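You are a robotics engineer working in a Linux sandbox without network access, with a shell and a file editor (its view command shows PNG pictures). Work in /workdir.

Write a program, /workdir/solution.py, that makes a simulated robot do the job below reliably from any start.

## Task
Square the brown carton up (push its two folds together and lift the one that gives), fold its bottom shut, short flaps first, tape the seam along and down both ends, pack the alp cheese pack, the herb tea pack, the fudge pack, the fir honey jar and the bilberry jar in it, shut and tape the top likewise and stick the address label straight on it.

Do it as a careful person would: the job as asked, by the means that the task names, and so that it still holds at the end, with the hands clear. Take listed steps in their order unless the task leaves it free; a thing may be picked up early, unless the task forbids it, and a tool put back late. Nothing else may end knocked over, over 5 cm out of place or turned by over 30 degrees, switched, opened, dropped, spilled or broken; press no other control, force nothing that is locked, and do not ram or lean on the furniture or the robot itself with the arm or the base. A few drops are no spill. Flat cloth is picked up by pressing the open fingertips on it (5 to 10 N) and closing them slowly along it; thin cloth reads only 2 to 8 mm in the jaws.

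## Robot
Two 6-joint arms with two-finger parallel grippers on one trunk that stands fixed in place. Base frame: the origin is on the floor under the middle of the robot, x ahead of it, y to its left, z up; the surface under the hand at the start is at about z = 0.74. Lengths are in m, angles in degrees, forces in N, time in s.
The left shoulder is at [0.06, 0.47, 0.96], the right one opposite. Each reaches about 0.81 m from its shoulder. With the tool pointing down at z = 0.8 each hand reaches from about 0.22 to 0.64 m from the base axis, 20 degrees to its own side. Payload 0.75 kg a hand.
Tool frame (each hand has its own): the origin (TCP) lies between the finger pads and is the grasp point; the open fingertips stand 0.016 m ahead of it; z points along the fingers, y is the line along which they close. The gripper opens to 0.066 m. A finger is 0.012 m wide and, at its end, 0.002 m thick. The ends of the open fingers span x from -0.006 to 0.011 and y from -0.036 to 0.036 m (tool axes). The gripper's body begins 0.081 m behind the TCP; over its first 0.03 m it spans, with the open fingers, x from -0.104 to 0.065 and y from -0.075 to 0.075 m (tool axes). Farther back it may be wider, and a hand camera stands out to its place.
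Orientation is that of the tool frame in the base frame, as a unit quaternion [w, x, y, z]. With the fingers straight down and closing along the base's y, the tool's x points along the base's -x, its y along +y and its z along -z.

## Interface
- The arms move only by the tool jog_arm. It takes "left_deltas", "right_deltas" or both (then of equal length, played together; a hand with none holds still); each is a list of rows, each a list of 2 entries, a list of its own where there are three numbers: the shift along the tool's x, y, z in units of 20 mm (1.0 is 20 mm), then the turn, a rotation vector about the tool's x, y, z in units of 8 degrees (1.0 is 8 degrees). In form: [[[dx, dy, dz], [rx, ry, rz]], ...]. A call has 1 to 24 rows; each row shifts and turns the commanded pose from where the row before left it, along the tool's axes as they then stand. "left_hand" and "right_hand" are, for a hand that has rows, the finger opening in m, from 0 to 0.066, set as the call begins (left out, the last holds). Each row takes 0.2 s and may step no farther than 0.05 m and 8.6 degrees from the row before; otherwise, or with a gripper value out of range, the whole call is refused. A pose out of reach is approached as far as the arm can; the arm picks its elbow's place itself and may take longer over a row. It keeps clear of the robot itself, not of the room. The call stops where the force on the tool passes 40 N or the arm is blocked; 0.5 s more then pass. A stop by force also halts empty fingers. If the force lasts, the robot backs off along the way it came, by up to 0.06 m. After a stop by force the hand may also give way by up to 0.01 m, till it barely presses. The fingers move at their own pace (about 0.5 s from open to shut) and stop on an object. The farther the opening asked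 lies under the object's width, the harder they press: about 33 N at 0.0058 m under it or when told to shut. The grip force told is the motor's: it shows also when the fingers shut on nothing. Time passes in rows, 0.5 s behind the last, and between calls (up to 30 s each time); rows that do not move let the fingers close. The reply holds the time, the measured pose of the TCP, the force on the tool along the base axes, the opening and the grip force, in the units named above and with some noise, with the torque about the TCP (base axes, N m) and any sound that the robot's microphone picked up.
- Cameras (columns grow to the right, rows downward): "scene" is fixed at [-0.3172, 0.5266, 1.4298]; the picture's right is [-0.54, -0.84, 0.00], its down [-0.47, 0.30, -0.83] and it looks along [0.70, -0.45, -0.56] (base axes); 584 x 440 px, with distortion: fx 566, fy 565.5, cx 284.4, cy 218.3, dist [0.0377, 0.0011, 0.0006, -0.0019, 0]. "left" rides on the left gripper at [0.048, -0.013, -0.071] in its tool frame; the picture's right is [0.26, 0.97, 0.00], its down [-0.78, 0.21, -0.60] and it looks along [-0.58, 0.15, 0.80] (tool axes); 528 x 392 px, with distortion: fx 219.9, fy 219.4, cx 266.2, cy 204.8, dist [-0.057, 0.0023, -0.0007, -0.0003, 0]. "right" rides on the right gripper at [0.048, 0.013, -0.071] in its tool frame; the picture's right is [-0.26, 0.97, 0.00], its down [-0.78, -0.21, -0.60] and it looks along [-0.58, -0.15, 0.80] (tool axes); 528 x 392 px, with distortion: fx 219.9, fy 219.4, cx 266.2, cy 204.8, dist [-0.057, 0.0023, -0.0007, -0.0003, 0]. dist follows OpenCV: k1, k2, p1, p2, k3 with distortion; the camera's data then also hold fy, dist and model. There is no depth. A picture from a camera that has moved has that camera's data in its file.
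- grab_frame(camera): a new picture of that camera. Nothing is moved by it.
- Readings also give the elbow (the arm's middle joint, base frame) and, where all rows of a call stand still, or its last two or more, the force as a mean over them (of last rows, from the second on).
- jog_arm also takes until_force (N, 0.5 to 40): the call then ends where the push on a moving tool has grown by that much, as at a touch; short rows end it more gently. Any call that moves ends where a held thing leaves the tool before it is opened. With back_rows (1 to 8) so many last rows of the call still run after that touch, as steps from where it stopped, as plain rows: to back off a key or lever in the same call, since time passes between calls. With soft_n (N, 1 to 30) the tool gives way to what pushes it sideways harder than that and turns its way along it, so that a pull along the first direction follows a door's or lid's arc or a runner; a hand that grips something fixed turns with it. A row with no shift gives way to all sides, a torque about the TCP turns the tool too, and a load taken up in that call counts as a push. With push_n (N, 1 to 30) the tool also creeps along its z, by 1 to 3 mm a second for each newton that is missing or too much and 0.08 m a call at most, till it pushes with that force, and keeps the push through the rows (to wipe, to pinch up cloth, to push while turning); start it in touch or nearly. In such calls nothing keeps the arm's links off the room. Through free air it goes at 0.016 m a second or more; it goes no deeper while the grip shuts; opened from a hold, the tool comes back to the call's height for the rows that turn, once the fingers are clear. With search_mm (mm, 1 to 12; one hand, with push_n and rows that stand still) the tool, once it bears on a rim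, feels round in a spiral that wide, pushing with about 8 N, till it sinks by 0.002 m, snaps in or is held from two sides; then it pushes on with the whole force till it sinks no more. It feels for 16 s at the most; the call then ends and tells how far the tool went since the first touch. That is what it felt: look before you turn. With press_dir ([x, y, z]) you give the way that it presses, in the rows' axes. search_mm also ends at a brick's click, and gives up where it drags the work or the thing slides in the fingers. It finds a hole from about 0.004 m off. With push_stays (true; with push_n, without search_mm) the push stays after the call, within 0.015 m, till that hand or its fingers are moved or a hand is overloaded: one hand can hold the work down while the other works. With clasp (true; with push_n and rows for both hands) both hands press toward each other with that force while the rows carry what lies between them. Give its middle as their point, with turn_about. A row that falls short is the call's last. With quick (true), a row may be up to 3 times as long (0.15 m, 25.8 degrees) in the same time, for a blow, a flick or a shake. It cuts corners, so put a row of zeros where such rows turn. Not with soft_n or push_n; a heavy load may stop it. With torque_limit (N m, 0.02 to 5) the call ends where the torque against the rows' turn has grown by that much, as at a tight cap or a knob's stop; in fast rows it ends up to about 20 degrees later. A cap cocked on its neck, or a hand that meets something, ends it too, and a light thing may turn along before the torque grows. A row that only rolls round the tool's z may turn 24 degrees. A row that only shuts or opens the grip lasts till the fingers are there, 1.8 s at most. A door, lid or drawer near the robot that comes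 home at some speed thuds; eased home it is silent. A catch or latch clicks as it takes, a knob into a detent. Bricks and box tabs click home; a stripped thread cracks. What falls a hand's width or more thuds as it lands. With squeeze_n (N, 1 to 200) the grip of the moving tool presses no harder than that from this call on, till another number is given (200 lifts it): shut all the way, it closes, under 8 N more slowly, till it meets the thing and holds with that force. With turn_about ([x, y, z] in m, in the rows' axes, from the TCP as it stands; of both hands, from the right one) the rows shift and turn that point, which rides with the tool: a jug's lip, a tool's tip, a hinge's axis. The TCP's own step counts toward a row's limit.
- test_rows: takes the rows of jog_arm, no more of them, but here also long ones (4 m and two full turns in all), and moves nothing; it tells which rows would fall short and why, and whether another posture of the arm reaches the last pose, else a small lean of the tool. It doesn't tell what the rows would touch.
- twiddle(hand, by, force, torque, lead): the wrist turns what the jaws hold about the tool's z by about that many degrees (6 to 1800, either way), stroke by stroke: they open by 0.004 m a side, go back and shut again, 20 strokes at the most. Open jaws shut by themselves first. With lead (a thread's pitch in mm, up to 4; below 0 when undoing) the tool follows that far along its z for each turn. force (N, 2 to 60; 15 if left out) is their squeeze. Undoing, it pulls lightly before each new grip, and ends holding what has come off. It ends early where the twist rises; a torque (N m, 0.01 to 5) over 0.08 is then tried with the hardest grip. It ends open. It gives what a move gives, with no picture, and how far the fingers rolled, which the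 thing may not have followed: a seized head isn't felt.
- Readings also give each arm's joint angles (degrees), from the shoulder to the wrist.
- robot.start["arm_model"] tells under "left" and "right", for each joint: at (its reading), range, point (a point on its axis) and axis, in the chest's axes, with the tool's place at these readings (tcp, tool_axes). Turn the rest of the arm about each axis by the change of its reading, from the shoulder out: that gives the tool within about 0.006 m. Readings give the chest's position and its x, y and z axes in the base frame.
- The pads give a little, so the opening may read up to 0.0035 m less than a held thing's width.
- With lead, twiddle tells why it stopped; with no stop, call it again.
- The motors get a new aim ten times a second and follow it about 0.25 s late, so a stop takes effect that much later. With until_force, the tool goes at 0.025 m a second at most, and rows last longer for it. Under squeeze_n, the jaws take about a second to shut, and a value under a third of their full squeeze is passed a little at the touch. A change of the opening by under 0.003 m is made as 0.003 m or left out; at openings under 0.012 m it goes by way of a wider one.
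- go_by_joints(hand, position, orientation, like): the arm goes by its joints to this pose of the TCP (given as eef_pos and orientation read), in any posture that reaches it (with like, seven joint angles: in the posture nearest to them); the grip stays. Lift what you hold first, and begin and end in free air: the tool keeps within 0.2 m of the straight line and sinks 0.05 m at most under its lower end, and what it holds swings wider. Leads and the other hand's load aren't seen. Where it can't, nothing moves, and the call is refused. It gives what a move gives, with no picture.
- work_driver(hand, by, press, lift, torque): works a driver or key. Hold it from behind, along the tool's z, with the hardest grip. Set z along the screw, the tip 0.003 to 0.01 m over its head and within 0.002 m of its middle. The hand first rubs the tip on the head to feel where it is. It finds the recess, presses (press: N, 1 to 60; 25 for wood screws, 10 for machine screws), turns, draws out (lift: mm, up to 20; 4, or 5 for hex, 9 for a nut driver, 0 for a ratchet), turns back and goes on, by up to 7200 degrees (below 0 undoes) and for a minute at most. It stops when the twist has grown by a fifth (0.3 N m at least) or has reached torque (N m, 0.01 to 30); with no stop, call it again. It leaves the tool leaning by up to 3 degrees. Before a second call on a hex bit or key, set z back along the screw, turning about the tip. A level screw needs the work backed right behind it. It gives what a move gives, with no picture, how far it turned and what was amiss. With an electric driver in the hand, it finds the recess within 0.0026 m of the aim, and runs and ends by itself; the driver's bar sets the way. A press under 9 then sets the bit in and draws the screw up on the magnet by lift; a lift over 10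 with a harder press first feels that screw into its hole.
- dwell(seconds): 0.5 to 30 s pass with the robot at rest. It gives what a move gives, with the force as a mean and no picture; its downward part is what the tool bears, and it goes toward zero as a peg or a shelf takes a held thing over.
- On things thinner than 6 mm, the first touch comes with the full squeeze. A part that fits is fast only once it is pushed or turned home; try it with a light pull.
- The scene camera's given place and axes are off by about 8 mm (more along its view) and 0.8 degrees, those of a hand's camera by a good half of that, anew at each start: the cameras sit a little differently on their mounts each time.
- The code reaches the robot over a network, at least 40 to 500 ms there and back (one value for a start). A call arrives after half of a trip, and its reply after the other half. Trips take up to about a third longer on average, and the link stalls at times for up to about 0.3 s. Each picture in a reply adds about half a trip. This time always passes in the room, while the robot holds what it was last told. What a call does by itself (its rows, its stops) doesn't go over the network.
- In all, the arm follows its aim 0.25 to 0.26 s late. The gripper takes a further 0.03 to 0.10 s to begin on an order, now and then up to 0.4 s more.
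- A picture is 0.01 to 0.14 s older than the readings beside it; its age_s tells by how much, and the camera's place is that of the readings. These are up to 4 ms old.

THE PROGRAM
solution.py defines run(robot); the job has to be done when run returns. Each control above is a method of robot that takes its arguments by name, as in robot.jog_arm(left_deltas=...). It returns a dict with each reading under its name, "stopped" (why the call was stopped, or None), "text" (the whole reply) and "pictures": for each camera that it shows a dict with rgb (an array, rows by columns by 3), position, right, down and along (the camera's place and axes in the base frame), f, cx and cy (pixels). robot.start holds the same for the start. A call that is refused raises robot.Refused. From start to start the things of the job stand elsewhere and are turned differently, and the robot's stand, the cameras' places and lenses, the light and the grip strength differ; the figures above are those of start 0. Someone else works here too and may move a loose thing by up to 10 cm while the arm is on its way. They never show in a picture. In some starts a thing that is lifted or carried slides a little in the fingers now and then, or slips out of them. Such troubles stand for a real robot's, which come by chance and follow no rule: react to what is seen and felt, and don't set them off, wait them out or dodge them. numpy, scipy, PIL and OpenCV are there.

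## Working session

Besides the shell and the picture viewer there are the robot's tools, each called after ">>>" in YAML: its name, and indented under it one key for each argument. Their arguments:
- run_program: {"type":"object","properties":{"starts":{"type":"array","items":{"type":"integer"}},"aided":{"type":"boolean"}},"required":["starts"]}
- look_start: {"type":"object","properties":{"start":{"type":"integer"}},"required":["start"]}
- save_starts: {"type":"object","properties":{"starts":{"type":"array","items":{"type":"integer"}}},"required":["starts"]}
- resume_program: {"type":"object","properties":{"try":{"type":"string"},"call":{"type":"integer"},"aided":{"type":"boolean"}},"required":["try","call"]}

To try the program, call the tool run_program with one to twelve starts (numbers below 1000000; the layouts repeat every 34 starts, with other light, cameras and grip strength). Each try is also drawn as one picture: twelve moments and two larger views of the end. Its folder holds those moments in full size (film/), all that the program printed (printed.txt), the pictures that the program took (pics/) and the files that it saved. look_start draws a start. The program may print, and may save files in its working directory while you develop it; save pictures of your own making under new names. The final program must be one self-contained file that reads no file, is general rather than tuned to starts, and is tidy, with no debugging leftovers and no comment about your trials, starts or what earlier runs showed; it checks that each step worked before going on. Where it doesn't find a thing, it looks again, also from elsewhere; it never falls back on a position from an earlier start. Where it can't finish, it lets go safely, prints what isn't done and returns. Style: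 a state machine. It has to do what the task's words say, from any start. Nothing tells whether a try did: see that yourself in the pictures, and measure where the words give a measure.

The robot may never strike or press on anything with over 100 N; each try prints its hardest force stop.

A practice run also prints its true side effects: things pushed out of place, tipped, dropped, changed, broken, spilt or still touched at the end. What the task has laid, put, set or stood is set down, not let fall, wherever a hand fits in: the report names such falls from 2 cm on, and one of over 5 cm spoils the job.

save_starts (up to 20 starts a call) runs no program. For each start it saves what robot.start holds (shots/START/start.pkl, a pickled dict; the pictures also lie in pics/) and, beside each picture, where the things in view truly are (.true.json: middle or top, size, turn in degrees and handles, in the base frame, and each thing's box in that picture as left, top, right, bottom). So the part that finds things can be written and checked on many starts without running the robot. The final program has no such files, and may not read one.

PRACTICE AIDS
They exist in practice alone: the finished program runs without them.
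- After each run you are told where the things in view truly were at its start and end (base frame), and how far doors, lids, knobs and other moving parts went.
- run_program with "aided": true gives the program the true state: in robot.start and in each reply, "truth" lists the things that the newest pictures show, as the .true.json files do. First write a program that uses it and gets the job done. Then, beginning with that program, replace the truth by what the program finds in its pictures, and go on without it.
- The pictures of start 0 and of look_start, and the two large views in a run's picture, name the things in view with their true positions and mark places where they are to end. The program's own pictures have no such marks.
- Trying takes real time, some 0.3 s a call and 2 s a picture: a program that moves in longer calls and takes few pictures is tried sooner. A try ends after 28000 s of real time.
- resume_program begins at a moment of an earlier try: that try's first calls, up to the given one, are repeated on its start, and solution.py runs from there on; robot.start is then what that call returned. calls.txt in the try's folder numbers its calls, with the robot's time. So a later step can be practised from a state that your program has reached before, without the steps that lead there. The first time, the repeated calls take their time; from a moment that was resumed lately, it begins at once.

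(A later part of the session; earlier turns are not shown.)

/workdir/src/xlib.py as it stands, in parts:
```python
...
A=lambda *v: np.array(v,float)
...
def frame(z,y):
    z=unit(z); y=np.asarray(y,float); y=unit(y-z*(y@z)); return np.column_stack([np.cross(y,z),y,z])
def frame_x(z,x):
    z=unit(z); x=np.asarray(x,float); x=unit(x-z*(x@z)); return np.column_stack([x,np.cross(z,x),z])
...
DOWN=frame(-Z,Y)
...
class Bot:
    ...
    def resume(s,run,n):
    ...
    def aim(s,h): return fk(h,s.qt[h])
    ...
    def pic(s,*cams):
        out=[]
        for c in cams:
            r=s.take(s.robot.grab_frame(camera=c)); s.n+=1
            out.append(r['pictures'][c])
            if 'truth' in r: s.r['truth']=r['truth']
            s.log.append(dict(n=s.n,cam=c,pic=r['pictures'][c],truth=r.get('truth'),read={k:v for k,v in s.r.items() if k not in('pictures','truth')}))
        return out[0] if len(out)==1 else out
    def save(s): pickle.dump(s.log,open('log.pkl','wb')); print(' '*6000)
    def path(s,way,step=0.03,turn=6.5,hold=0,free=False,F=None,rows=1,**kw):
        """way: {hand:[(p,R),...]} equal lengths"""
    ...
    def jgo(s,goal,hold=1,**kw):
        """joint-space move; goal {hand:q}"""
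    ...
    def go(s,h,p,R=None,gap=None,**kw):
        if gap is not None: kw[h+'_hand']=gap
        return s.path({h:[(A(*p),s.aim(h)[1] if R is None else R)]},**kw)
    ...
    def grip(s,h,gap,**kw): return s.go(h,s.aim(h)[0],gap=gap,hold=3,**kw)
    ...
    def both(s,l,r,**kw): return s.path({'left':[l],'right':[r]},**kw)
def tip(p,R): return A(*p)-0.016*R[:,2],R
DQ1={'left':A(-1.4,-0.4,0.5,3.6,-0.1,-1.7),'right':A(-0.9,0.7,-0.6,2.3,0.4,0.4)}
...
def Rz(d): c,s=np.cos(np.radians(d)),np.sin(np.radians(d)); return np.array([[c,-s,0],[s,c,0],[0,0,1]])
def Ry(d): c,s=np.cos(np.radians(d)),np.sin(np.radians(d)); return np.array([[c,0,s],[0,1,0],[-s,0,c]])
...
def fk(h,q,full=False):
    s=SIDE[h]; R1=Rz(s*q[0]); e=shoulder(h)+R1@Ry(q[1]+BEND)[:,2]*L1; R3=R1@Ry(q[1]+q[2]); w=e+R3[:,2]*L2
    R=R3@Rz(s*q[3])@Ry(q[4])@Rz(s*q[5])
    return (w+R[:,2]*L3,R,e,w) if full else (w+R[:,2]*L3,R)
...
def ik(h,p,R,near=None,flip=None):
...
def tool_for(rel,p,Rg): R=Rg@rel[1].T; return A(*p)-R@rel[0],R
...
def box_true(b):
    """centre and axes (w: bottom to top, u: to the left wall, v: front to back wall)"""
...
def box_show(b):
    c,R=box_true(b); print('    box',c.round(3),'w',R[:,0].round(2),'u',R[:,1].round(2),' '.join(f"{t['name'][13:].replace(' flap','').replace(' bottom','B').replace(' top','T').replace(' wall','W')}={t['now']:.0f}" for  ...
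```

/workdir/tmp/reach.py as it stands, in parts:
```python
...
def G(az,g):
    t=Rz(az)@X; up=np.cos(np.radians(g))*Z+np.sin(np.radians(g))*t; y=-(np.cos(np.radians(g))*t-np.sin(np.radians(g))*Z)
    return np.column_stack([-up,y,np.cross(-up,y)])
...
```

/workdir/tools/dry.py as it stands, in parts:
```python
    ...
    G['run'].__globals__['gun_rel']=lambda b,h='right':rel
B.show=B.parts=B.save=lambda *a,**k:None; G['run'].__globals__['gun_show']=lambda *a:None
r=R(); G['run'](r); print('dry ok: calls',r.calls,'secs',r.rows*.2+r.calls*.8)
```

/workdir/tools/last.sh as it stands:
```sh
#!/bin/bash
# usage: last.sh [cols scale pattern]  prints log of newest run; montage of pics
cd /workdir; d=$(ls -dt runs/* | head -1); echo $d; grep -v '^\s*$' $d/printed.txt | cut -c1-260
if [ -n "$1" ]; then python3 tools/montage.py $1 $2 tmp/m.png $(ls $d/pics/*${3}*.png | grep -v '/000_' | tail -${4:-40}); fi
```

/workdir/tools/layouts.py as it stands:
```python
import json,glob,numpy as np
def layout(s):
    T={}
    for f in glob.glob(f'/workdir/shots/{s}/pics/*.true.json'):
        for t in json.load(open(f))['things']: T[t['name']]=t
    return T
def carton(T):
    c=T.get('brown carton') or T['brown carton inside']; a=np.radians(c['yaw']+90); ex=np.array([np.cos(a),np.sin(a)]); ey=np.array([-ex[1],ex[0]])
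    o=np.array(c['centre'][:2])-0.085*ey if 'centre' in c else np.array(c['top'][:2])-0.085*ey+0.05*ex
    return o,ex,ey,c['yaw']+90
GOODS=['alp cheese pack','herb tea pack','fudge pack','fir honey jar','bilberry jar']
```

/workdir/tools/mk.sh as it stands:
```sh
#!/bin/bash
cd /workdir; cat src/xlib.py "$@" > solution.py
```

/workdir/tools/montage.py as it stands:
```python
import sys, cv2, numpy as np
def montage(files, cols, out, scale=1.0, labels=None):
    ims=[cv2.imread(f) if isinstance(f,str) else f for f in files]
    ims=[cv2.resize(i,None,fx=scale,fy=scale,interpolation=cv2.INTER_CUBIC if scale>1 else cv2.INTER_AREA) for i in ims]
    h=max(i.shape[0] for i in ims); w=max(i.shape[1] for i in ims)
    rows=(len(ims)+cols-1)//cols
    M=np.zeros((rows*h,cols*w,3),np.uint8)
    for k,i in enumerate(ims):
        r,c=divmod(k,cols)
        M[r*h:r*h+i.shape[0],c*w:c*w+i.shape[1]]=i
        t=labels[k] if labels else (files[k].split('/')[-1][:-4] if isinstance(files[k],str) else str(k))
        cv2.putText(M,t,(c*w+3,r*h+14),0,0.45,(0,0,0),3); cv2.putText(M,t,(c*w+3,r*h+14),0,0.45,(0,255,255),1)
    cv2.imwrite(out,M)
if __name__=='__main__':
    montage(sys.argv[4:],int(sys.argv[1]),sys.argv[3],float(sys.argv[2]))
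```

```bash
cd /workdir && cat > tmp/reach2.py <<'E'
import sys; sys.path.insert(0,'src'); sys.path.insert(0,'tools')
from xlib import *
from layouts import *
exec(open('tmp/reach.py').read().split('def margin')[0].split('import *\n')[-1])
def show(cx,cy,az,top,g0=0,g1=60):
    t=Rz(az)@X; c=A(cx,cy,top); q=None; print(cx,cy,az,top)
    for s,z,g in[(-0.15,-0.045,g0),(-0.136,0,g0),(-0.124,0.0125,g0+5),(-0.06,0.0125,20),(0.05,0.0125,35),(0.124,0.0125,45),(0.136,0,g1),(0.136,-0.05,g1),(0.15,-0.06,20)]:
        p,R=tool_for(rel,c+s*t+z*Z,G(az,g)); q,m=ik('right',p,R,q); print('  ',s,z,g,q.round(0),round(m),fk('right',q,True)[3].round(3))
show(0.36,-0.1,150,0.942); show(0.36,-0.1,170,0.858)
for s in range(34):
    T=layout(s); o,ex,ey,yaw=carton(T); g=[v for k,v in T.items() if 'gun' in k]; l=T.get('address label')
    print(s,o.round(2),round(yaw),[(g['centre'][:2],g['yaw']) for g in g],l and (l['centre'][:2],l['yaw']))
E
python3 tmp/reach2.py; cat exp/e5.py | head -20
```

```text
0.36 -0.1 150 0.942
   -0.15 -0.045 0 [ 25.  20.  58.  17.  77. 145.] 30 [ 0.471 -0.276  1.281]
   -0.136 0 0 [ 27.  22.  47.  16.  86. 149.] 26 [ 0.459 -0.269  1.326]
   -0.124 0.0125 5 [ 32.  17.  52.  10.  83. 152.] 23 [ 0.419 -0.246  1.34 ]
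   -0.06 0.0125 20 [ 55.   5.  71. -15.  72. 170.] 5 [ 0.277 -0.164  1.327]
   0.05 0.0125 35 [ 84.  10.  71. -42.  82. 194.] -19 [ 0.102 -0.063  1.289]
   0.124 0.0125 45 [ 98.  25.  57. -52.  94. 200.] -25 [-0.01   0.002  1.25 ]
   0.136 0 60 [105.  38.  52. -64. 101. 201.] -26 [-0.08   0.042  1.163]
   0.136 -0.05 60 [105.  38.  60. -63.  97. 209.] -34 [-0.08   0.042  1.113]
   0.15 -0.06 20 [ 85.  10.  78. -30.  73. 204.] -29 [ 0.096 -0.059  1.254]
0.36 -0.1 170 0.858
   -0.15 -0.045 0 [ 28.  36.  48.  24.  77. 126.] 28 [ 0.524 -0.227  1.197]
   -0.136 0 0 [ 29.  35.  41.  23.  84. 130.] 18 [ 0.511 -0.225  1.242]
   -0.124 0.0125 5 [ 32.  25.  55.  19.  76. 130.] 41 [ 0.466 -0.217  1.256]
   -0.06 0.0125 20 [ 49.   2.  90.   0.  52. 144.] 31 [ 0.304 -0.189  1.243]
   0.05 0.0125 35 [ 82.  -6. 108. -41.  52. 190.] -15 [ 0.104 -0.153  1.205]
   0.124 0.0125 45 [104.   1. 107. -56.  67. 212.] -37 [-0.023 -0.131  1.166]
   0.136 0 60 [115.  14. 107. -67.  78. 225.] -50 [-0.101 -0.117  1.079]
   0.136 -0.05 60 [115.  20. 110. -69.  75. 233.] -58 [-0.101 -0.117  1.029]
   0.15 -0.06 20 [ 83.  -5. 113. -27.  45. 193.] -18 [ 0.098 -0.152  1.17 ]
0 [ 0.43 -0.08] 27 [] ([0.483, -0.588], -68.0)
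1 [0.42 0.  ] 0 [] ([0.393, -0.45], -90.0)
2 [0.41 0.04] 11 [] ([0.377, -0.448], -59.0)
3 [ 0.47 -0.1 ] 0 [] ([0.443, -0.55], -90.0)
4 [ 0.29 -0.01] 12 [] ([0.265, -0.484], -121.0)
5 [0.37 0.05] 0 [] ([0.343, -0.4], -90.0)
6 [ 0.42 -0.04] 12 [] ([0.413, -0.53], -83.0)
7 [0.45 0.04] 5 [([0.431, -0.259], 1.0)] ([0.255, -0.421], -99.0)
8 [ 0.35 -0.13] 31 [([0.469, -0.379], 10.0)] ([0.289, -0.568], -72.0)
9 [ 0.42 -0.1 ] 0 [] ([0.393, -0.55], -90.0)
10 [ 0.47 -0.1 ] 0 [] ([0.443, -0.55], -90.0)
11 [ 0.49 -0.07] 7 [] ([0.461, -0.504], -100.0)
12 [ 0.35 -0.06] 8 [] ([0.435, -0.548], -57.0)
13 [ 0.43 -0.04] 0 [] ([0.308, -0.531], -77.0)
14 [0.42 0.1 ] 0 [([0.432, -0.193], 5.0)] ([0.393, -0.35], -90.0)
15 [0.42 0.  ] 0 [] ([0.393, -0.45], -90.0)
16 [ 0.45 -0.08] 9 [] ([0.553, -0.518], -96.0)
17 [ 0.43 -0.04] 21 [] ([0.46, -0.502], -110.0)
18 [0.38 0.12] -15 [([0.513, -0.277], 0.0)] ([0.41, -0.445], -85.0)
19 [0.46 0.11] 5 [] ([0.527, -0.366], -110.0)
20 [0.45 0.12] -11 [([0.406, -0.166], 7.0)] ([0.416, -0.368], -81.0)
21 [ 0.38 -0.05] 7 [] ([0.437, -0.524], -90.0)
22 [0.35 0.03] 14 [] ([0.301, -0.423], -79.0)
23 [0.42 0.  ] 0 [] ([0.393, -0.45], -90.0)
24 [ 0.42 -0.03] 16 [] ([0.485, -0.485], -88.0)
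25 [0.43 0.05] -4 [([0.432, -0.243], 5.0)] ([0.393, -0.4], -90.0)
26 [ 0.44 -0.06] 3 [] ([0.396, -0.58], -114.0)
27 [ 0.34 -0.13] 7 [] ([0.32, -0.553], -94.0)
28 [0.34 0.06] 13 [] ([0.358, -0.372], -88.0)
29 [ 0.47 -0.1 ] 0 [] ([0.443, -0.55], -90.0)
30 [ 0.37 -0.05] 0 [] ([0.343, -0.5], -90.0)
31 [ 0.44 -0.11] -8 [] ([0.563, -0.563], -80.0)
32 [0.47 0.05] 0 [([0.482, -0.243], 5.0)] ([0.443, -0.4], -90.0)
33 [0.36 0.02] -25 [] ([0.316, -0.456], -94.0)
def GR(lean): return Rx(lean)@np.column_stack([-Z,Y,X])   # lean>0: handle toward -y (leading)
def run(robot):
    b=Bot(robot,DQ1).resume('011_start1',12); b.gsign=1
    b.pic('right','scene'); gun_show(b); rel=gun_rel(b)
    RL=Rx(-30)@frame_x(-Z,Y)
    b.both(tip((0.36,0.10,0.80),RL),tool_for(rel,(0.33,-0.2,0.83),GR(0)),hold=2,free=True,step=0.02); b.pic('right'); gun_show(b); rel=gun_rel(b)
    b.both(tip((0.36,0.10,0.746),RL),tool_for(rel,(0.33,-0.03,0.80),GR(15)),hold=2,step=0.02); b.show(); gun_show(b); b.pic('left','scene')
    for z in(0.775,0.768,0.763,0.758):
        b.go('right',*tool_for(rel,(0.33,-0.03,z),GR(15)),hold=3,step=0.005); b.show(z); gun_show(b)
    b.pic('left')
    for y in(-0.05,-0.08,-0.12,-0.16):
        b.go('right',*tool_for(rel,(0.33,y,0.758),GR(15)),hold=2,step=0.005); b.show(y); gun_show(b)
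    b.pic('left','scene')
    for z in(0.78,0.81):
        b.go('right',*tool_for(rel,(0.33,-0.17,z),GR(15)),hold=2,step=0.005); b.show(z); gun_show(b)
    b.pic('left','scene')
    b.save()
```

```bash
cd /workdir && cat > tmp/reach.py <<'E'
import sys; sys.path.insert(0,'src'); sys.path.insert(0,'tools')
from xlib import *
rel1=(A(-0.108,-0.034,0.181),np.column_stack([[-0.5,0,0.866],[0,1,0],np.cross([-0.5,0,0.866],[0,1,0])]))
rel2=(Rz(180)@rel1[0],Rz(180)@rel1[1])
def G(az,g):
    t=Rz(az)@X; up=np.cos(np.radians(g))*Z+np.sin(np.radians(g))*t; y=-(np.cos(np.radians(g))*t-np.sin(np.radians(g))*Z)
    return np.column_stack([-up,y,np.cross(-up,y)])
def margin(rel,flip,cx,cy,az,top,g0=0,g1=55):
    t=Rz(az)@X; c=A(cx,cy,top); q=None; ms=[]
    for s,z,g in[(-0.145,-0.045,g0),(-0.136,0,g0),(-0.124,0.0125,g0+5),(-0.06,0.0125,15),(0.05,0.0125,25),(0.124,0.0125,35),(0.136,0,g1),(0.136,-0.05,g1),(0.15,-0.06,20)]:
        q,m=ik('right',*tool_for(rel,c+s*t+z*Z,G(az,g)),q,flip); ms.append(m)
    return ms
if __name__=='__main__':
 for rel,flip,name in((rel2,0,'gsign-1'),(rel1,1,'flipped')):
  for top in(0.942,0.858):
   for cx in(0.33,0.37):
    print(name,'top',top,'cx',cx)
    for cy in(-0.15,-0.1,-0.05,0,0.05):
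        print('  cy',cy,' '.join(f"{az}:{min(margin(rel,flip,cx,cy,az,top)):.0f}" for az in range(120,230,10)))
E
python3 tmp/reach.py
```

```text
gsign-1 top 0.942 cx 0.33
  cy -0.15 120:-82 130:-33 140:17 150:26 160:33 170:12 180:-11 190:-33 200:-53 210:-71 220:-85
  cy -0.1 120:-129 130:-80 140:-26 150:24 160:20 170:-6 180:-31 190:-55 200:-77 210:-96 220:-112
  cy -0.05 120:-177 130:-127 140:-72 150:-14 160:-1 170:-28 180:-54 190:-79 200:-103 210:-124 220:-142
  cy 0 120:-225 130:-174 140:-118 150:-59 160:-25 170:-53 180:-80 190:-107 200:-131 210:-154 220:-173
  cy 0.05 120:-273 130:-222 140:-165 150:-104 160:-52 170:-80 180:-109 190:-136 200:-162 210:-186 220:-207
gsign-1 top 0.942 cx 0.37
  cy -0.15 120:-82 130:-30 140:21 150:31 160:8 170:-17 180:-40 190:-62 200:-82 210:-99 220:-113
  cy -0.1 120:-129 130:-76 140:-20 150:19 160:-8 170:-34 180:-59 190:-83 200:-104 210:-123 220:-139
  cy -0.05 120:-177 130:-123 140:-66 150:-5 160:-28 170:-55 180:-82 190:-107 200:-130 210:-150 220:-167
  cy 0 120:-224 130:-171 140:-113 150:-51 160:-51 170:-79 180:-107 190:-133 200:-157 210:-179 220:-198
  cy 0.05 120:-273 130:-219 140:-160 150:-97 160:-77 170:-106 180:-134 190:-161 200:-187 210:-210 220:-230
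gsign-1 top 0.858 cx 0.33
  cy -0.15 120:-59 130:-8 140:25 150:34 160:41 170:47 180:35 190:11 200:-10 210:-29 220:-49
  cy -0.1 120:-108 130:-56 140:-1 150:30 160:41 170:41 180:13 190:-12 200:-35 210:-56 220:-73
  cy -0.05 120:-157 130:-105 140:-48 150:13 160:34 170:17 180:-11 190:-38 200:-63 210:-85 220:-104
  cy 0 120:-206 130:-154 140:-96 150:-34 160:20 170:-10 180:-39 190:-67 200:-93 210:-117 220:-138
  cy 0.05 120:-255 130:-202 140:-144 150:-82 160:-15 170:-39 180:-69 190:-98 200:-126 210:-151 220:-173
gsign-1 top 0.858 cx 0.37
  cy -0.15 120:-58 130:-4 140:29 150:38 160:46 170:29 180:3 190:-20 200:-41 210:-59 220:-74
  cy -0.1 120:-107 130:-53 140:6 150:32 160:38 170:10 180:-17 190:-42 200:-65 210:-85 220:-101
  cy -0.05 120:-156 130:-101 140:-42 150:20 160:17 170:-12 180:-41 190:-67 200:-91 210:-113 220:-131
  cy 0 120:-205 130:-150 140:-90 150:-26 160:-8 170:-38 180:-67 190:-95 200:-120 210:-143 220:-163
  cy 0.05 120:-254 130:-199 140:-139 150:-74 160:-35 170:-66 180:-96 190:-125 200:-152 210:-176 220:-197
flipped top 0.942 cx 0.33
  cy -0.15 120:-82 130:-72 140:-66 150:-64 160:-64 170:-66 180:-67 190:-68 200:-67 210:-71 220:-85
  cy -0.1 120:-129 130:-80 140:-71 150:-65 160:-65 170:-67 180:-69 190:-71 200:-77 210:-96 220:-112
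  cy -0.05 120:-177 130:-127 140:-72 150:-70 160:-65 170:-67 180:-69 190:-79 200:-103 210:-124 220:-142
  cy 0 120:-225 130:-174 140:-118 150:-69 160:-66 170:-66 180:-80 190:-107 200:-131 210:-154 220:-173
  cy 0.05 120:-273 130:-222 140:-165 150:-104 160:-67 170:-80 180:-109 190:-136 200:-162 210:-186 220:-207
flipped top 0.942 cx 0.37
  cy -0.15 120:-82 130:-71 140:-66 150:-64 160:-66 170:-68 180:-70 190:-70 200:-82 210:-99 220:-113
  cy -0.1 120:-129 130:-76 140:-70 150:-65 160:-66 170:-68 180:-71 190:-83 200:-104 210:-123 220:-139
  cy -0.05 120:-177 130:-123 140:-70 150:-69 160:-66 170:-68 180:-82 190:-107 200:-130 210:-150 220:-167
  cy 0 120:-224 130:-171 140:-113 150:-68 160:-65 170:-79 180:-107 190:-133 200:-157 210:-179 220:-198
  cy 0.05 120:-273 130:-219 140:-160 150:-97 160:-77 170:-106 180:-134 190:-161 200:-187 210:-210 220:-230
flipped top 0.858 cx 0.33
  cy -0.15 120:-68 130:-68 140:-62 150:-63 160:-65 170:-69 180:-72 190:-74 200:-73 210:-66 220:-49
  cy -0.1 120:-108 130:-68 140:-66 150:-64 160:-66 170:-70 180:-74 190:-79 200:-82 210:-80 220:-73
  cy -0.05 120:-157 130:-105 140:-68 150:-65 160:-66 170:-70 180:-75 190:-81 200:-88 210:-163 220:-152
  cy 0 120:-206 130:-154 140:-96 150:-67 160:-65 170:-69 180:-75 190:-82 200:-93 210:-166 220:-154
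  cy 0.05 120:-255 130:-202 140:-144 150:-82 160:-66 170:-68 180:-73 190:-98 200:-126 210:-169 220:-173
flipped top 0.858 cx 0.37
  cy -0.15 120:-68 130:-68 140:-63 150:-65 160:-68 170:-72 180:-76 190:-80 200:-78 210:-66 220:-74
  cy -0.1 120:-107 130:-68 140:-65 150:-65 160:-68 170:-73 180:-78 190:-84 200:-89 210:-155 220:-101
  cy -0.05 120:-156 130:-101 140:-67 150:-65 160:-67 170:-72 180:-79 190:-86 200:-95 210:-158 220:-131
  cy 0 120:-205 130:-150 140:-90 150:-67 160:-66 170:-71 180:-78 190:-95 200:-120 210:-161 220:-163
  cy 0.05 120:-254 130:-199 140:-139 150:-74 160:-65 170:-69 180:-96 190:-125 200:-152 210:-176 220:-197
```

```bash
cd /workdir && ls runs; ls runs/011_start1/pics runs/010_start1/pics runs/009_start1/pics| grep png; cat exp/e4.py
```

```text
003_start1
004_start1
005_start1
006_start1
006_start3
006_start6
007_start1
008_start1
009_start1
010_start1
011_start1
012_start1
013_start1
014_start1
015_start1
016_start1
017_start1
018_start1
019_start1
020_start1
000_left.png
000_right.png
000_scene.png
005_scene.png
006_right.png
008_right.png
009_scene.png
015_right.png
016_scene.png
021_right.png
022_scene.png
029_right.png
030_scene.png
064_right.png
065_scene.png
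070_right.png
071_scene.png
078_right.png
079_scene.png
000_left.png
000_right.png
000_scene.png
002_right.png
005_right.png
007_right.png
009_right.png
012_right.png
013_scene.png
015_right.png
def run(robot):
    b=Bot(robot,DQ1)
    G=Rz(5.5); hc=A(0.34,-0.318,0.769)   # handle middle
    R=G@DOWN; g=hc+G@A(0.035,0,-0.004)
    b.both((A(0.35,0.3,1.0),DOWN),(g+A(0,0,0.1),R),hold=1,free=True,right_hand=0.05); b.pic('right')
    b.go('right',g,hold=2,step=0.015); b.show('at',['right']); b.pic('right')
    b.grip('right',0.0); b.show('grip',['right']); b.pic('right'); print(b.truth.get('red tape gun'), b.r['right_finger_force'])
    b.by('right',(0,0,0.03),step=0.01,hold=2); b.show('lift',['right']); b.pic('right'); print(b.truth.get('red tape gun'))
    b.by('right',(0,0,0.2),step=0.02,hold=2); b.show('lift',['right']); b.pic('right','scene'); print(b.truth.get('red tape gun'))
    b.by('right',(0,0,0),hold=15); b.pic('right'); print(b.truth.get('red tape gun'))
    b.save()
```

```bash
cd /workdir && python3 tools/montage.py 3 1.0 tmp/m.png runs/011_start1/pics/{002,005,009,012}_right.png runs/011_start1/pics/013_scene.png $(ls runs/013_start1/pics/*left.png | sed -n 2p)
```

```text
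ls: cannot access 'runs/013_start1/pics/*left.png': No such file or directory
```

View /workdir/tmp/m.png

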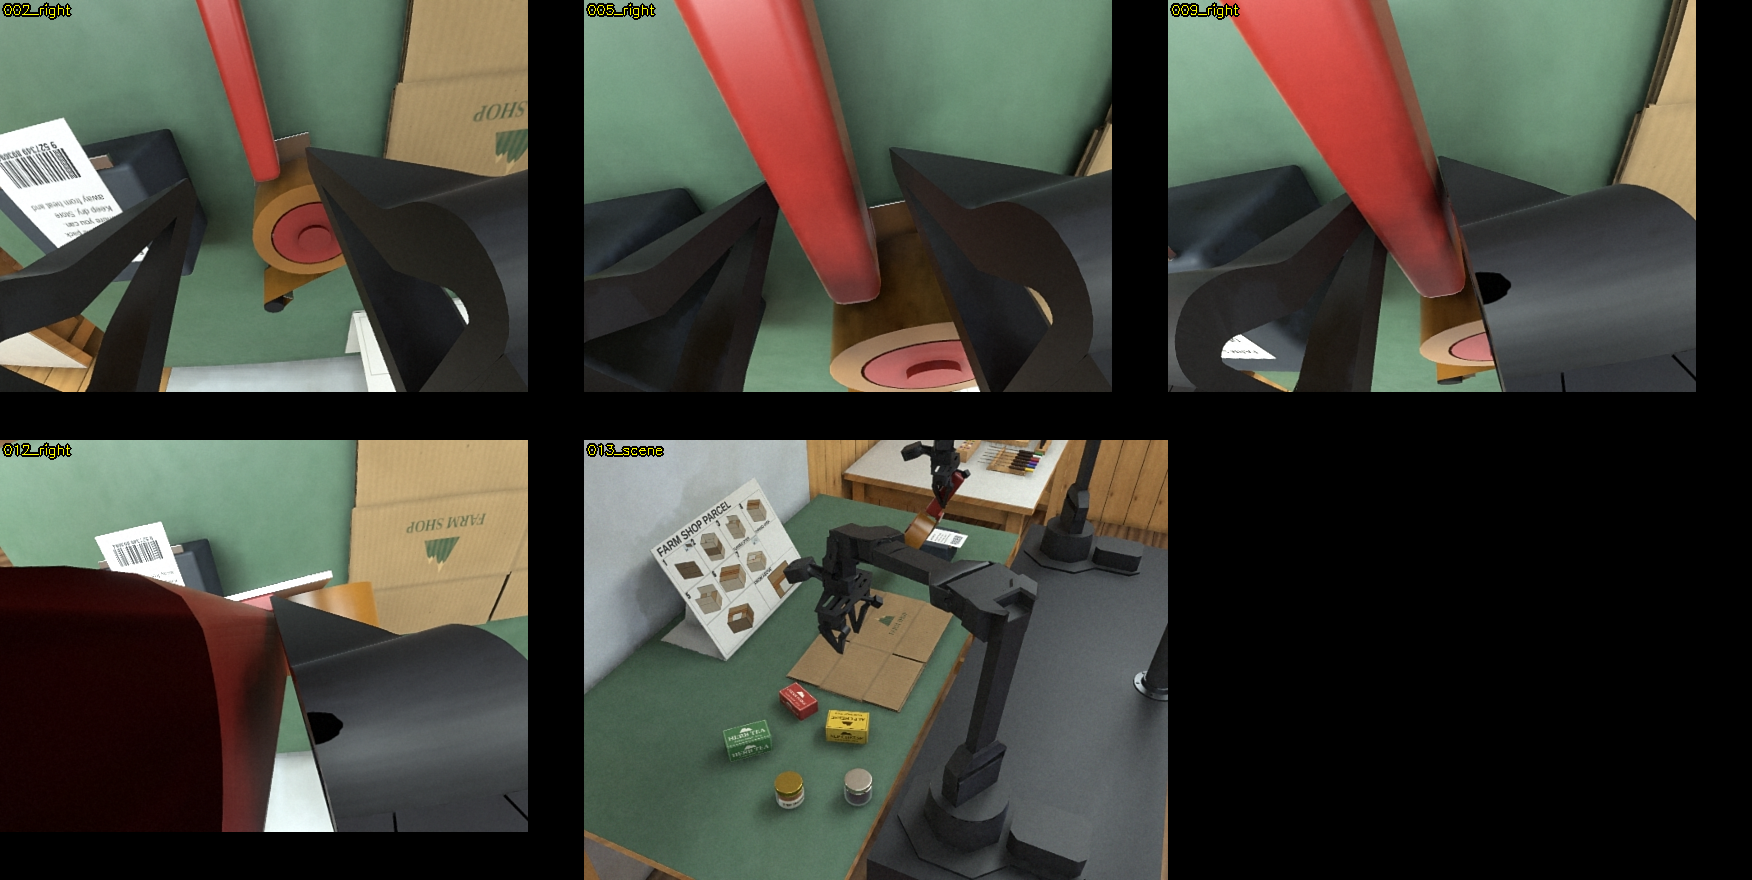

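```bash
cd /workdir && cat >> src/xlib.py <<'E'
def flap_tip(c,B,end,side,th,r,off=0.0,gap=0.002):
    """fingertip place on a flap. end: -1 bottom, +1 top; side: outward unit vector in box axes"""
    side=A(*side); long_=abs(side[2])>0.5; up=end*X
    H=up*(0.056 if long_ else 0.052)+side*(0.08675 if long_ else 0.12175); t=np.radians(th)
    d=-np.sin(t)*side+np.cos(t)*up; n=np.cos(t)*side+np.sin(t)*up
    return c+B@(H+r*d+(gap+0.007*abs(np.cos(t)))*n+off*(Y if long_ else Z))
E
cat > exp/e10.py <<'E'
def run(robot):
    b=Bot(robot,DQ1).resume('016_start1',32); b.pic('left','right','scene'); c,B=box_true(b); box_show(b)
    Rg=Rz(-40)@frame(X,-Z); pg=A(-0.128,0.0,0.0868)
    def hand(c,B,back=0,up=0): R=B@Rg; return c+B@pg-back*R[:,2]+up*Z,R
    b.jgo({'right':ik('right',A(0.3,-0.35,1.05),DOWN)[0]})
    q=ik('left',*hand(c,B,0.06,0.05),b.qt['left']); print(q,b.qt['left'])
    b.jgo({'left':q[0]},left_hand=0.04)
    b.go('left',*hand(c,B,0.06),hold=1); b.go('left',*hand(c,B),step=0.015,hold=1); b.show(); b.pic('left')
    b.grip('left',0); b.show('pinch',['left'])
    def at(x,y,pitch,yaw,clear):
        t=np.radians(pitch); return hand(A(x,y,0.74+clear+0.1415*np.sin(t)+0.0885*np.cos(t)),Rz(yaw)@Ry(pitch))
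    for a in((0.395,0.02,15,-4,0.01),(0.39,0.01,40,0,0.025),(0.38,0,65,10,0.03),(0.37,-0.03,90,35,0.03),(0.35,-0.08,90,62,0.02)):
        b.go('left',*at(*a),step=0.015,turn=4,hold=1); b.pic('scene'); b.show(a,['left']); box_show(b)
    b.go('left',*at(0.35,-0.08,90,62,0),step=0.005,hold=2); b.pic('scene'); box_show(b)
    b.grip('left',0.03); p,R=b.aim('left'); b.go('left',p-0.06*R[:,2]+0.02*Z,step=0.015); b.pic('left','scene'); box_show(b)
    c,B=box_true(b); u=B[:,1]
    S={'left':1,'right':-1}
    Rt={h:frame_x(-Z-S[h]*u*0.18,u) for h in S}
    f=lambda th,r=0.06,gap=0.002,up=0:[tip(flap_tip(c,B,-1,S[h]*Y,th,r,gap=gap)+up*Z,Rt[h]) for h in S]
    b.jgo({h:ik(h,*p)[0] for h,p in zip(S,f(0,0.075,0.02,0.04))},left_hand=0,right_hand=0)
    b.both(*f(0,0.075,0.015),hold=1); b.pic('scene')
    def arc(ths,**k): b.path({h:[f(t)[i] for t in ths] for i,h in enumerate(S)},step=0.012,**k)
    arc((10,30,50,70,90),hold=2); b.pic('scene'); b.show(90); box_show(b)
    for top in(105,120,133):
        arc((90,top),hold=2); b.pic('scene'); b.show(top); box_show(b)
        arc((100,80,60,45),hold=3); b.pic('scene'); box_show(b)
    b.both(*f(45,up=0.06),hold=2); b.pic('left','right','scene'); box_show(b)
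    b.save()
E
sed -i "s/G\['run'\].__globals__\['gun_show'\]=lambda \*a:None/G['run'].__globals__['gun_show']=G['run'].__globals__['box_show']=lambda *a:None/" tools/dry.py
python3 - <<'E'
s=open('/workdir/tools/dry.py').read()
s=s.replace("r=R(); G['run'](r)","""if os.environ.get('BOX'):
    seq=eval(os.environ['BOX'],dict(G)); orig=G['box_true']
    def bt(b):
        v=seq.pop(0) if len(seq)>1 else seq[0]
        return v or orig(b)
    G['run'].__globals__['box_true']=bt
r=R(); G['run'](r)""")
open('/workdir/tools/dry.py','w').write(s)
E
tools/mk.sh exp/e10.py && BOX="[None,(A(0.35,-0.08,0.8815),Rz(62)@Ry(90))]" python3 tools/dry.py 016_start1 32
```

```text
(array([ 85.0595,  13.2441, 140.6493,  44.395 , -69.4872,  70.6975]), np.float64(35.512818641138026)) [  8.5714 -17.73   130.3515  45.6146  67.7963  -9.6461]Traceback (most recent call last):
  File "/workdir/tools/dry.py", line 34, in <module>
    r=R(); G['run'](r); print('dry ok: calls',r.calls,'secs',r.rows*.2+r.calls*.8)
           ~~~~~~~~^^^
  File "/workdir/solution.py", line 217, in run
    b.go('left',*at(*a),step=0.015,turn=4,hold=1); b.pic('scene'); b.show(a,['left']); box_show(b)
    ~~~~^^^^^^^^^^^^^^^^^^^^^^^^^^^^^^^^^^^^^^^^^
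  File "/workdir/solution.py", line 121, in go
    return s.path({h:[(A(*p),s.aim(h)[1] if R is None else R)]},**kw)
           ~~~~~~^^^^^^^^^^^^^^^^^^^^^^^^^^^^^^^^^^^^^^^^^^^^^^^^^^^^
  File "/workdir/solution.py", line 84, in path
    if m<0: s.save(); raise RuntimeError(f'unreachable {h} row {i}/{len(seq[h])} {p} q={q} m={m}')
                      ^^^^^^^^^^^^^^^^^^^^^^^^^^^^^^^^^^^^^^^^^^^^^^^^^^^^^^^^^^^^^^^^^^^^^^^^^^^^
RuntimeError: unreachable left row 5/7 [0.3961 0.0051 1.0861] q=[ 54.9274  12.9973  80.593  176.342  -38.5577 -35.1669] m=-1.3419884710805263
```

```bash
cd /workdir && sed -i 's/(0.39,0.01,40,0,0.025),(0.38,0,65,10,0.03),(0.37,-0.03,90,35,0.03)/(0.39,0.01,40,5,0.025),(0.38,-0.01,65,25,0.04),(0.37,-0.04,85,50,0.03)/' exp/e10.py && tools/mk.sh exp/e10.py && BOX="[None,(A(0.35,-0.08,0.8815),Rz(62)@Ry(90))]" python3 tools/dry.py 016_start1 32 2>&1 | tail -3
```

```text
    if m<0: s.save(); raise RuntimeError(f'unreachable {h} row {i}/{len(seq[h])} {p} q={q} m={m}')
                      ^^^^^^^^^^^^^^^^^^^^^^^^^^^^^^^^^^^^^^^^^^^^^^^^^^^^^^^^^^^^^^^^^^^^^^^^^^^^
RuntimeError: unreachable right row 0/2 [ 0.4751 -0.1543  1.0399] q=[ 33.8185  47.4064  19.4504  10.1514 117.6289  66.1833] m=-1.4118550399970786
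```

```bash
cd /workdir && python3 - <<'E'
s=open('exp/e10.py').read()
s=s.replace("Rt={h:frame_x(-Z-S[h]*u*0.18,u) for h in S}","Rt={'left':frame_x(-Z-u*0.3,u),'right':frame_x(-Z+B[:,2]*0.2,u)}; off={'left':0,'right':0.025}")
s=s.replace("th,r,gap=gap)+up*Z","th,r,off[h],gap)+up*Z")
open('exp/e10.py','w').write(s)
E
tools/mk.sh exp/e10.py && BOX="[None,(A(0.35,-0.08,0.8815),Rz(62)@Ry(90))]" python3 tools/dry.py 016_start1 32 2>&1 | tail -3
```

```text
(array([ 85.0595,  13.2441, 140.6493,  44.395 , -69.4872,  70.6975]), np.float64(35.512818641138026)) [  8.5714 -17.73   130.3515  45.6146  67.7963  -9.6461]
dry ok: calls 24 secs 61.00000000000001
```

>>> resume_program:
  try: "016_start1"
  call: 32
  aided: true

```text
start 1: the program ran to its end; ended at 128 s after 47 calls; force stops 0; side effects: none; picture: runs/021_start1/film.png
truly, at the start (base frame, m): brown carton middle [0.418, 0.085, 0.742], turned -90.0 degrees; alp cheese pack middle [0.353, 0.302, 0.761], turned 19.0 degrees; brown carton inside top [0.368, 0.085, 0.828], turned -90.0 degrees; herb tea pack middle [0.52, 0.42, 0.762], turned -135.0 degrees; fudge pack middle [0.486, 0.273, 0.756], turned 155.0 degrees; fir honey jar middle [0.382, 0.494, 0.764], turned -117.0 degrees; bilberry jar middle [0.268, 0.436, 0.764], turned 41.0 degrees; address label middle [0.393, -0.45, 0.815], turned -90.0 degrees; brown carton back bottom flap middle [0.319, -0.085, 0.752], turned to 0.0 degrees (shut 90.0, open 0.0); brown carton back wall middle [0.418, -0.085, 0.752], turned to 178.0 degrees (shut 90.0, open 0.0); brown carton front bottom flap middle [0.319, 0.085, 0.742], turned to 0.0 degrees (shut 90.0, open 0.0); brown carton left bottom flap middle [0.323, 0.12, 0.749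], turned to 0.0 degrees (shut 90.0, open 0.0); brown carton left wall middle [0.418, 0.12, 0.749], turned to 2.0 degrees (shut 90.0, open 0.0); brown carton back top flap middle [0.517, -0.085, 0.752], turned to 0.0 degrees (shut 90.0, open 0.0); brown carton front top flap middle [0.517, 0.085, 0.742], turned to 0.0 degrees (shut 90.0, open 0.0); brown carton left top flap middle [0.513, 0.12, 0.749], turned to 0.0 degrees (shut 90.0, open 0.0)
truly, at the end (base frame, m): brown carton middle [0.408, -0.193, 0.881], turned 58.0 degrees; alp cheese pack middle [0.347, 0.323, 0.761], turned -4.0 degrees; brown carton inside top [0.335, -0.147, 0.931], turned 58.0 degrees; herb tea pack middle [0.52, 0.42, 0.762], turned -135.0 degrees; fudge pack middle [0.486, 0.273, 0.756], turned 155.0 degrees; fir honey jar middle [0.382, 0.494, 0.764], turned -117.0 degrees; bilberry jar middle [0.268, 0.436, 0.764], turned 41.0 degrees; address label middle [0.393, -0.45, 0.815], turned -90.0 degrees; brown carton back bottom flap middle [0.348, -0.031, 0.98], turned to 1.4 degrees (shut 90.0, open 0.0); brown carton front bottom flap middle [0.408, -0.192, 0.98], turned to 1.4 degrees (shut 90.0, open 0.0); brown carton right bottom flap middle [0.443, -0.009, 0.976], turned to -0.2 degrees (shut 90.0, open 0.0); brown carton back wall middle [0.347, -0.031, 0.881], turned to 128.1 degrees (shut 90.0, open 0.0); brown carton left bottom flap middle [0.312, -0.214, 0.976], turned to -0.6 degrees (shut 90.0, open 0.0); brown carton right wall middle [0.443, -0.009, 0.881], turned to 51.9 degrees (shut 90.0, open 0.0); brown carton left wall middle [0.312, -0.214, 0.881], turned to 51.9 degrees (shut 90.0, open 0.0); brown carton back top flap middle [0.347, -0.031, 0.783], turned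 to 0.5 degrees (shut 90.0, open 0.0)
truly, parts that move: brown carton back bottom flap turns from 90 (shut) to 0 (open) degrees: 0 at the start, -10.6 to 1.6 on the way, 1.4 at the end; brown carton back wall turns from 90 (shut) to 0 (open) degrees: 178 at the start, 91.2 to 178 on the way, 128.1 at the end; brown carton front bottom flap turns from 90 (shut) to 0 (open) degrees: 0 at the start, -12.6 to 2.2 on the way, 1.4 at the end; brown carton left bottom flap turns from 90 (shut) to 0 (open) degrees: 0 at the start, -0.6 to 11.7 on the way, -0.6 at the end; brown carton left wall turns from 90 (shut) to 0 (open) degrees: 2 at the start, 2 to 88.8 on the way, 51.9 at the end; brown carton back top flap turns from 90 (shut) to 0 (open) degrees: 0 at the start, 0 to 1.4 on the way, 0.5 at the end; brown carton front top flap turns from 90 (shut) to 0 (open) degrees: 0 at the start, -1 to 1 on the way, -1 at the end; brown carton left top flap turns from 90 (shut) to 0 (open) degrees: 0 at the start, 0 to 0 on the way, -0 at the end
```

```bash
cd /workdir && tools/last.sh 5 0.6 scene
```

```text
runs/021_start1
    box [0.397 0.02  0.829] w [ 1.   -0.07  0.  ] u [0.07 1.   0.01] backW=91 rightW=89
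(array([ 85.0819,  14.0342, 140.1696,  43.9482, -70.5613,  71.958 ]), np.float64(34.4386963840182)) [  8.5714 -17.73   130.3515  45.6146  67.7963  -9.6461]
[39] |l p=[0.269 0.027 0.916] e=[-0 -1 1] [-1 -0 0] F=[-2 3 2] g=0.04 |r p=[0.3 -0.35 1.056] e=[0 0 6] [1 -1 -0] F=[-0 1 -1] g=0.0
[41] pinch |l p=[0.269 0.027 0.916] e=[0 -1 0] [-0 -0 0] F=[-1 2 1] g=0.0026
[43] (0.395, 0.02, 15, -4, 0.01) |l p=[0.292 0.027 0.985] e=[-2 -0 -4] [0 1 -0] F=[-0 0 -5] g=0.0024
    box [ 0.387 -0.019  0.867] w [ 0.95 -0.04 -0.3 ] u [0.07 1.   0.06] backW=101 leftW=79 rightW=79
[45] (0.39, 0.01, 40, 5, 0.025) |l p=[0.347 0.007 1.07 ] e=[-1 0 -2] [-0 0 0] F=[-1 4 -1] g=0.0024
    box [ 0.39  -0.025  0.921] w [ 0.74  0.11 -0.66] u [-0.07  0.99  0.08] backW=101 frontT=1 leftW=79 rightW=79
[47] (0.38, -0.01, 65, 25, 0.04) |l p=[0.401 0.001 1.095] e=[-1 0 -3] [0 0 0] F=[-4 6 -4] g=0.0024
    box [ 0.394 -0.041  0.939] w [ 0.37  0.22 -0.91] u [-0.39  0.92  0.06] backB=-1 backW=101 leftW=79 rightW=79
[49] (0.37, -0.04, 85, 50, 0.03) |l p=[0.416 0.019 1.048] e=[-3 1 -6] [0 1 0] F=[0 -1 1] g=0.0024
    box [ 0.394 -0.058  0.905] w [ 0.04  0.12 -0.99] u [-0.73  0.69  0.05] backB=-2 backW=101 leftW=79 rightW=79
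[51] (0.35, -0.08, 90, 62, 0.02) |l p=[0.39 -0.001 1.025] e=[-1 3 -4] [0 0 0] F=[-3 5 -2] g=0.0024
    box [ 0.379 -0.091  0.89 ] w [-0.02  0.05 -1.  ] u [-0.85  0.52  0.04] backB=-2 backW=101 leftW=79 rightW=79
    box [ 0.379 -0.095  0.882] w [ 0.   -0.02 -1.  ] u [-0.84  0.54 -0.01] backW=106 leftW=74 rightW=74
    box [ 0.378 -0.095  0.881] w [-0.   -0.01 -1.  ] u [-0.84  0.54 -0.  ] backW=106 leftW=74 rightW=74
[63] 90 |l p=[0.31 -0.064 0.959] e=[-13 -6 8] [-1 0 -1] F=[-7 -1 11] g=0.0 |r p=[0.455 -0.113 0.972] e=[12 -4 21] [2 -3 -1] F=[10 2 22] g=0.0
    box [ 0.384 -0.104  0.884] w [ 0.03 -0.13 -0.99] u [-0.98  0.19 -0.05] backB=-11 backW=155 frontB=-9 leftB=11 leftW=25 rightB=12 rightW=25
[65] 105 |l p=[0.316 -0.061 0.941] e=[-6 -3 4] [-0 0 -1] F=[-2 0 7] g=0.0 |r p=[0.455 -0.109 0.97 ] e=[12 0 33] [3 -3 -2] F=[7 2 31] g=0.0
    box [ 0.387 -0.101  0.883] w [ 0.03 -0.13 -0.99] u [-0.98  0.21 -0.06] backB=-10 backW=160 frontB=-13 leftB=12 leftW=20 rightB=11 rightW=20
    box [ 0.377 -0.097  0.885] w [ 0.01 -0.06 -1.  ] u [-1.    0.   -0.01] backB=-1 backW=143 frontB=-1 leftB=2 leftW=37 rightB=2 rightW=37
[69] 120 |l p=[0.316 -0.054 0.921] e=[-2 2 -2] [1 0 -0] F=[2 -6 0] g=0.0 |r p=[0.45 -0.11 0.935] e=[3 2 11] [1 -1 -1] F=[0 -0 17] g=0.0
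    box [ 0.373 -0.092  0.882] w [-0.03 -0.01 -1.  ] u [-0.99 -0.14  0.03] backB=-1 backW=156 frontT=-1 leftB=2 leftW=24 rightB=2 rightW=24
    box [ 0.35  -0.105  0.885] w [ 0.02  0.03 -1.  ] u [-0.82 -0.58 -0.04] backT=1 backW=134 leftB=1 leftW=46 rightB=1 rightW=46
[73] 133 |l p=[0.31 -0.052 0.903] e=[-2 1 -9] [1 0 0] F=[3 -7 0] g=0.0 |r p=[0.456 -0.11 0.934] e=[5 5 21] [2 -2 -1] F=[3 3 22] g=0.0
    box [ 0.353 -0.111  0.882] w [ 0.03  0.01 -1.  ] u [-0.75 -0.66 -0.03] backB=2 backW=140 frontB=2 leftW=40 rightW=40
    box [ 0.381 -0.107  0.883] w [ 0.07  0.   -1.  ] u [-0.72 -0.69 -0.05] backB=1 backW=132 frontB=2 leftW=48 rightW=48
    box [ 0.387 -0.106  0.882] w [ 0.05  0.01 -1.  ] u [-0.7  -0.71 -0.04] backB=1 backW=128 frontB=1 leftW=52 rightW=52
```

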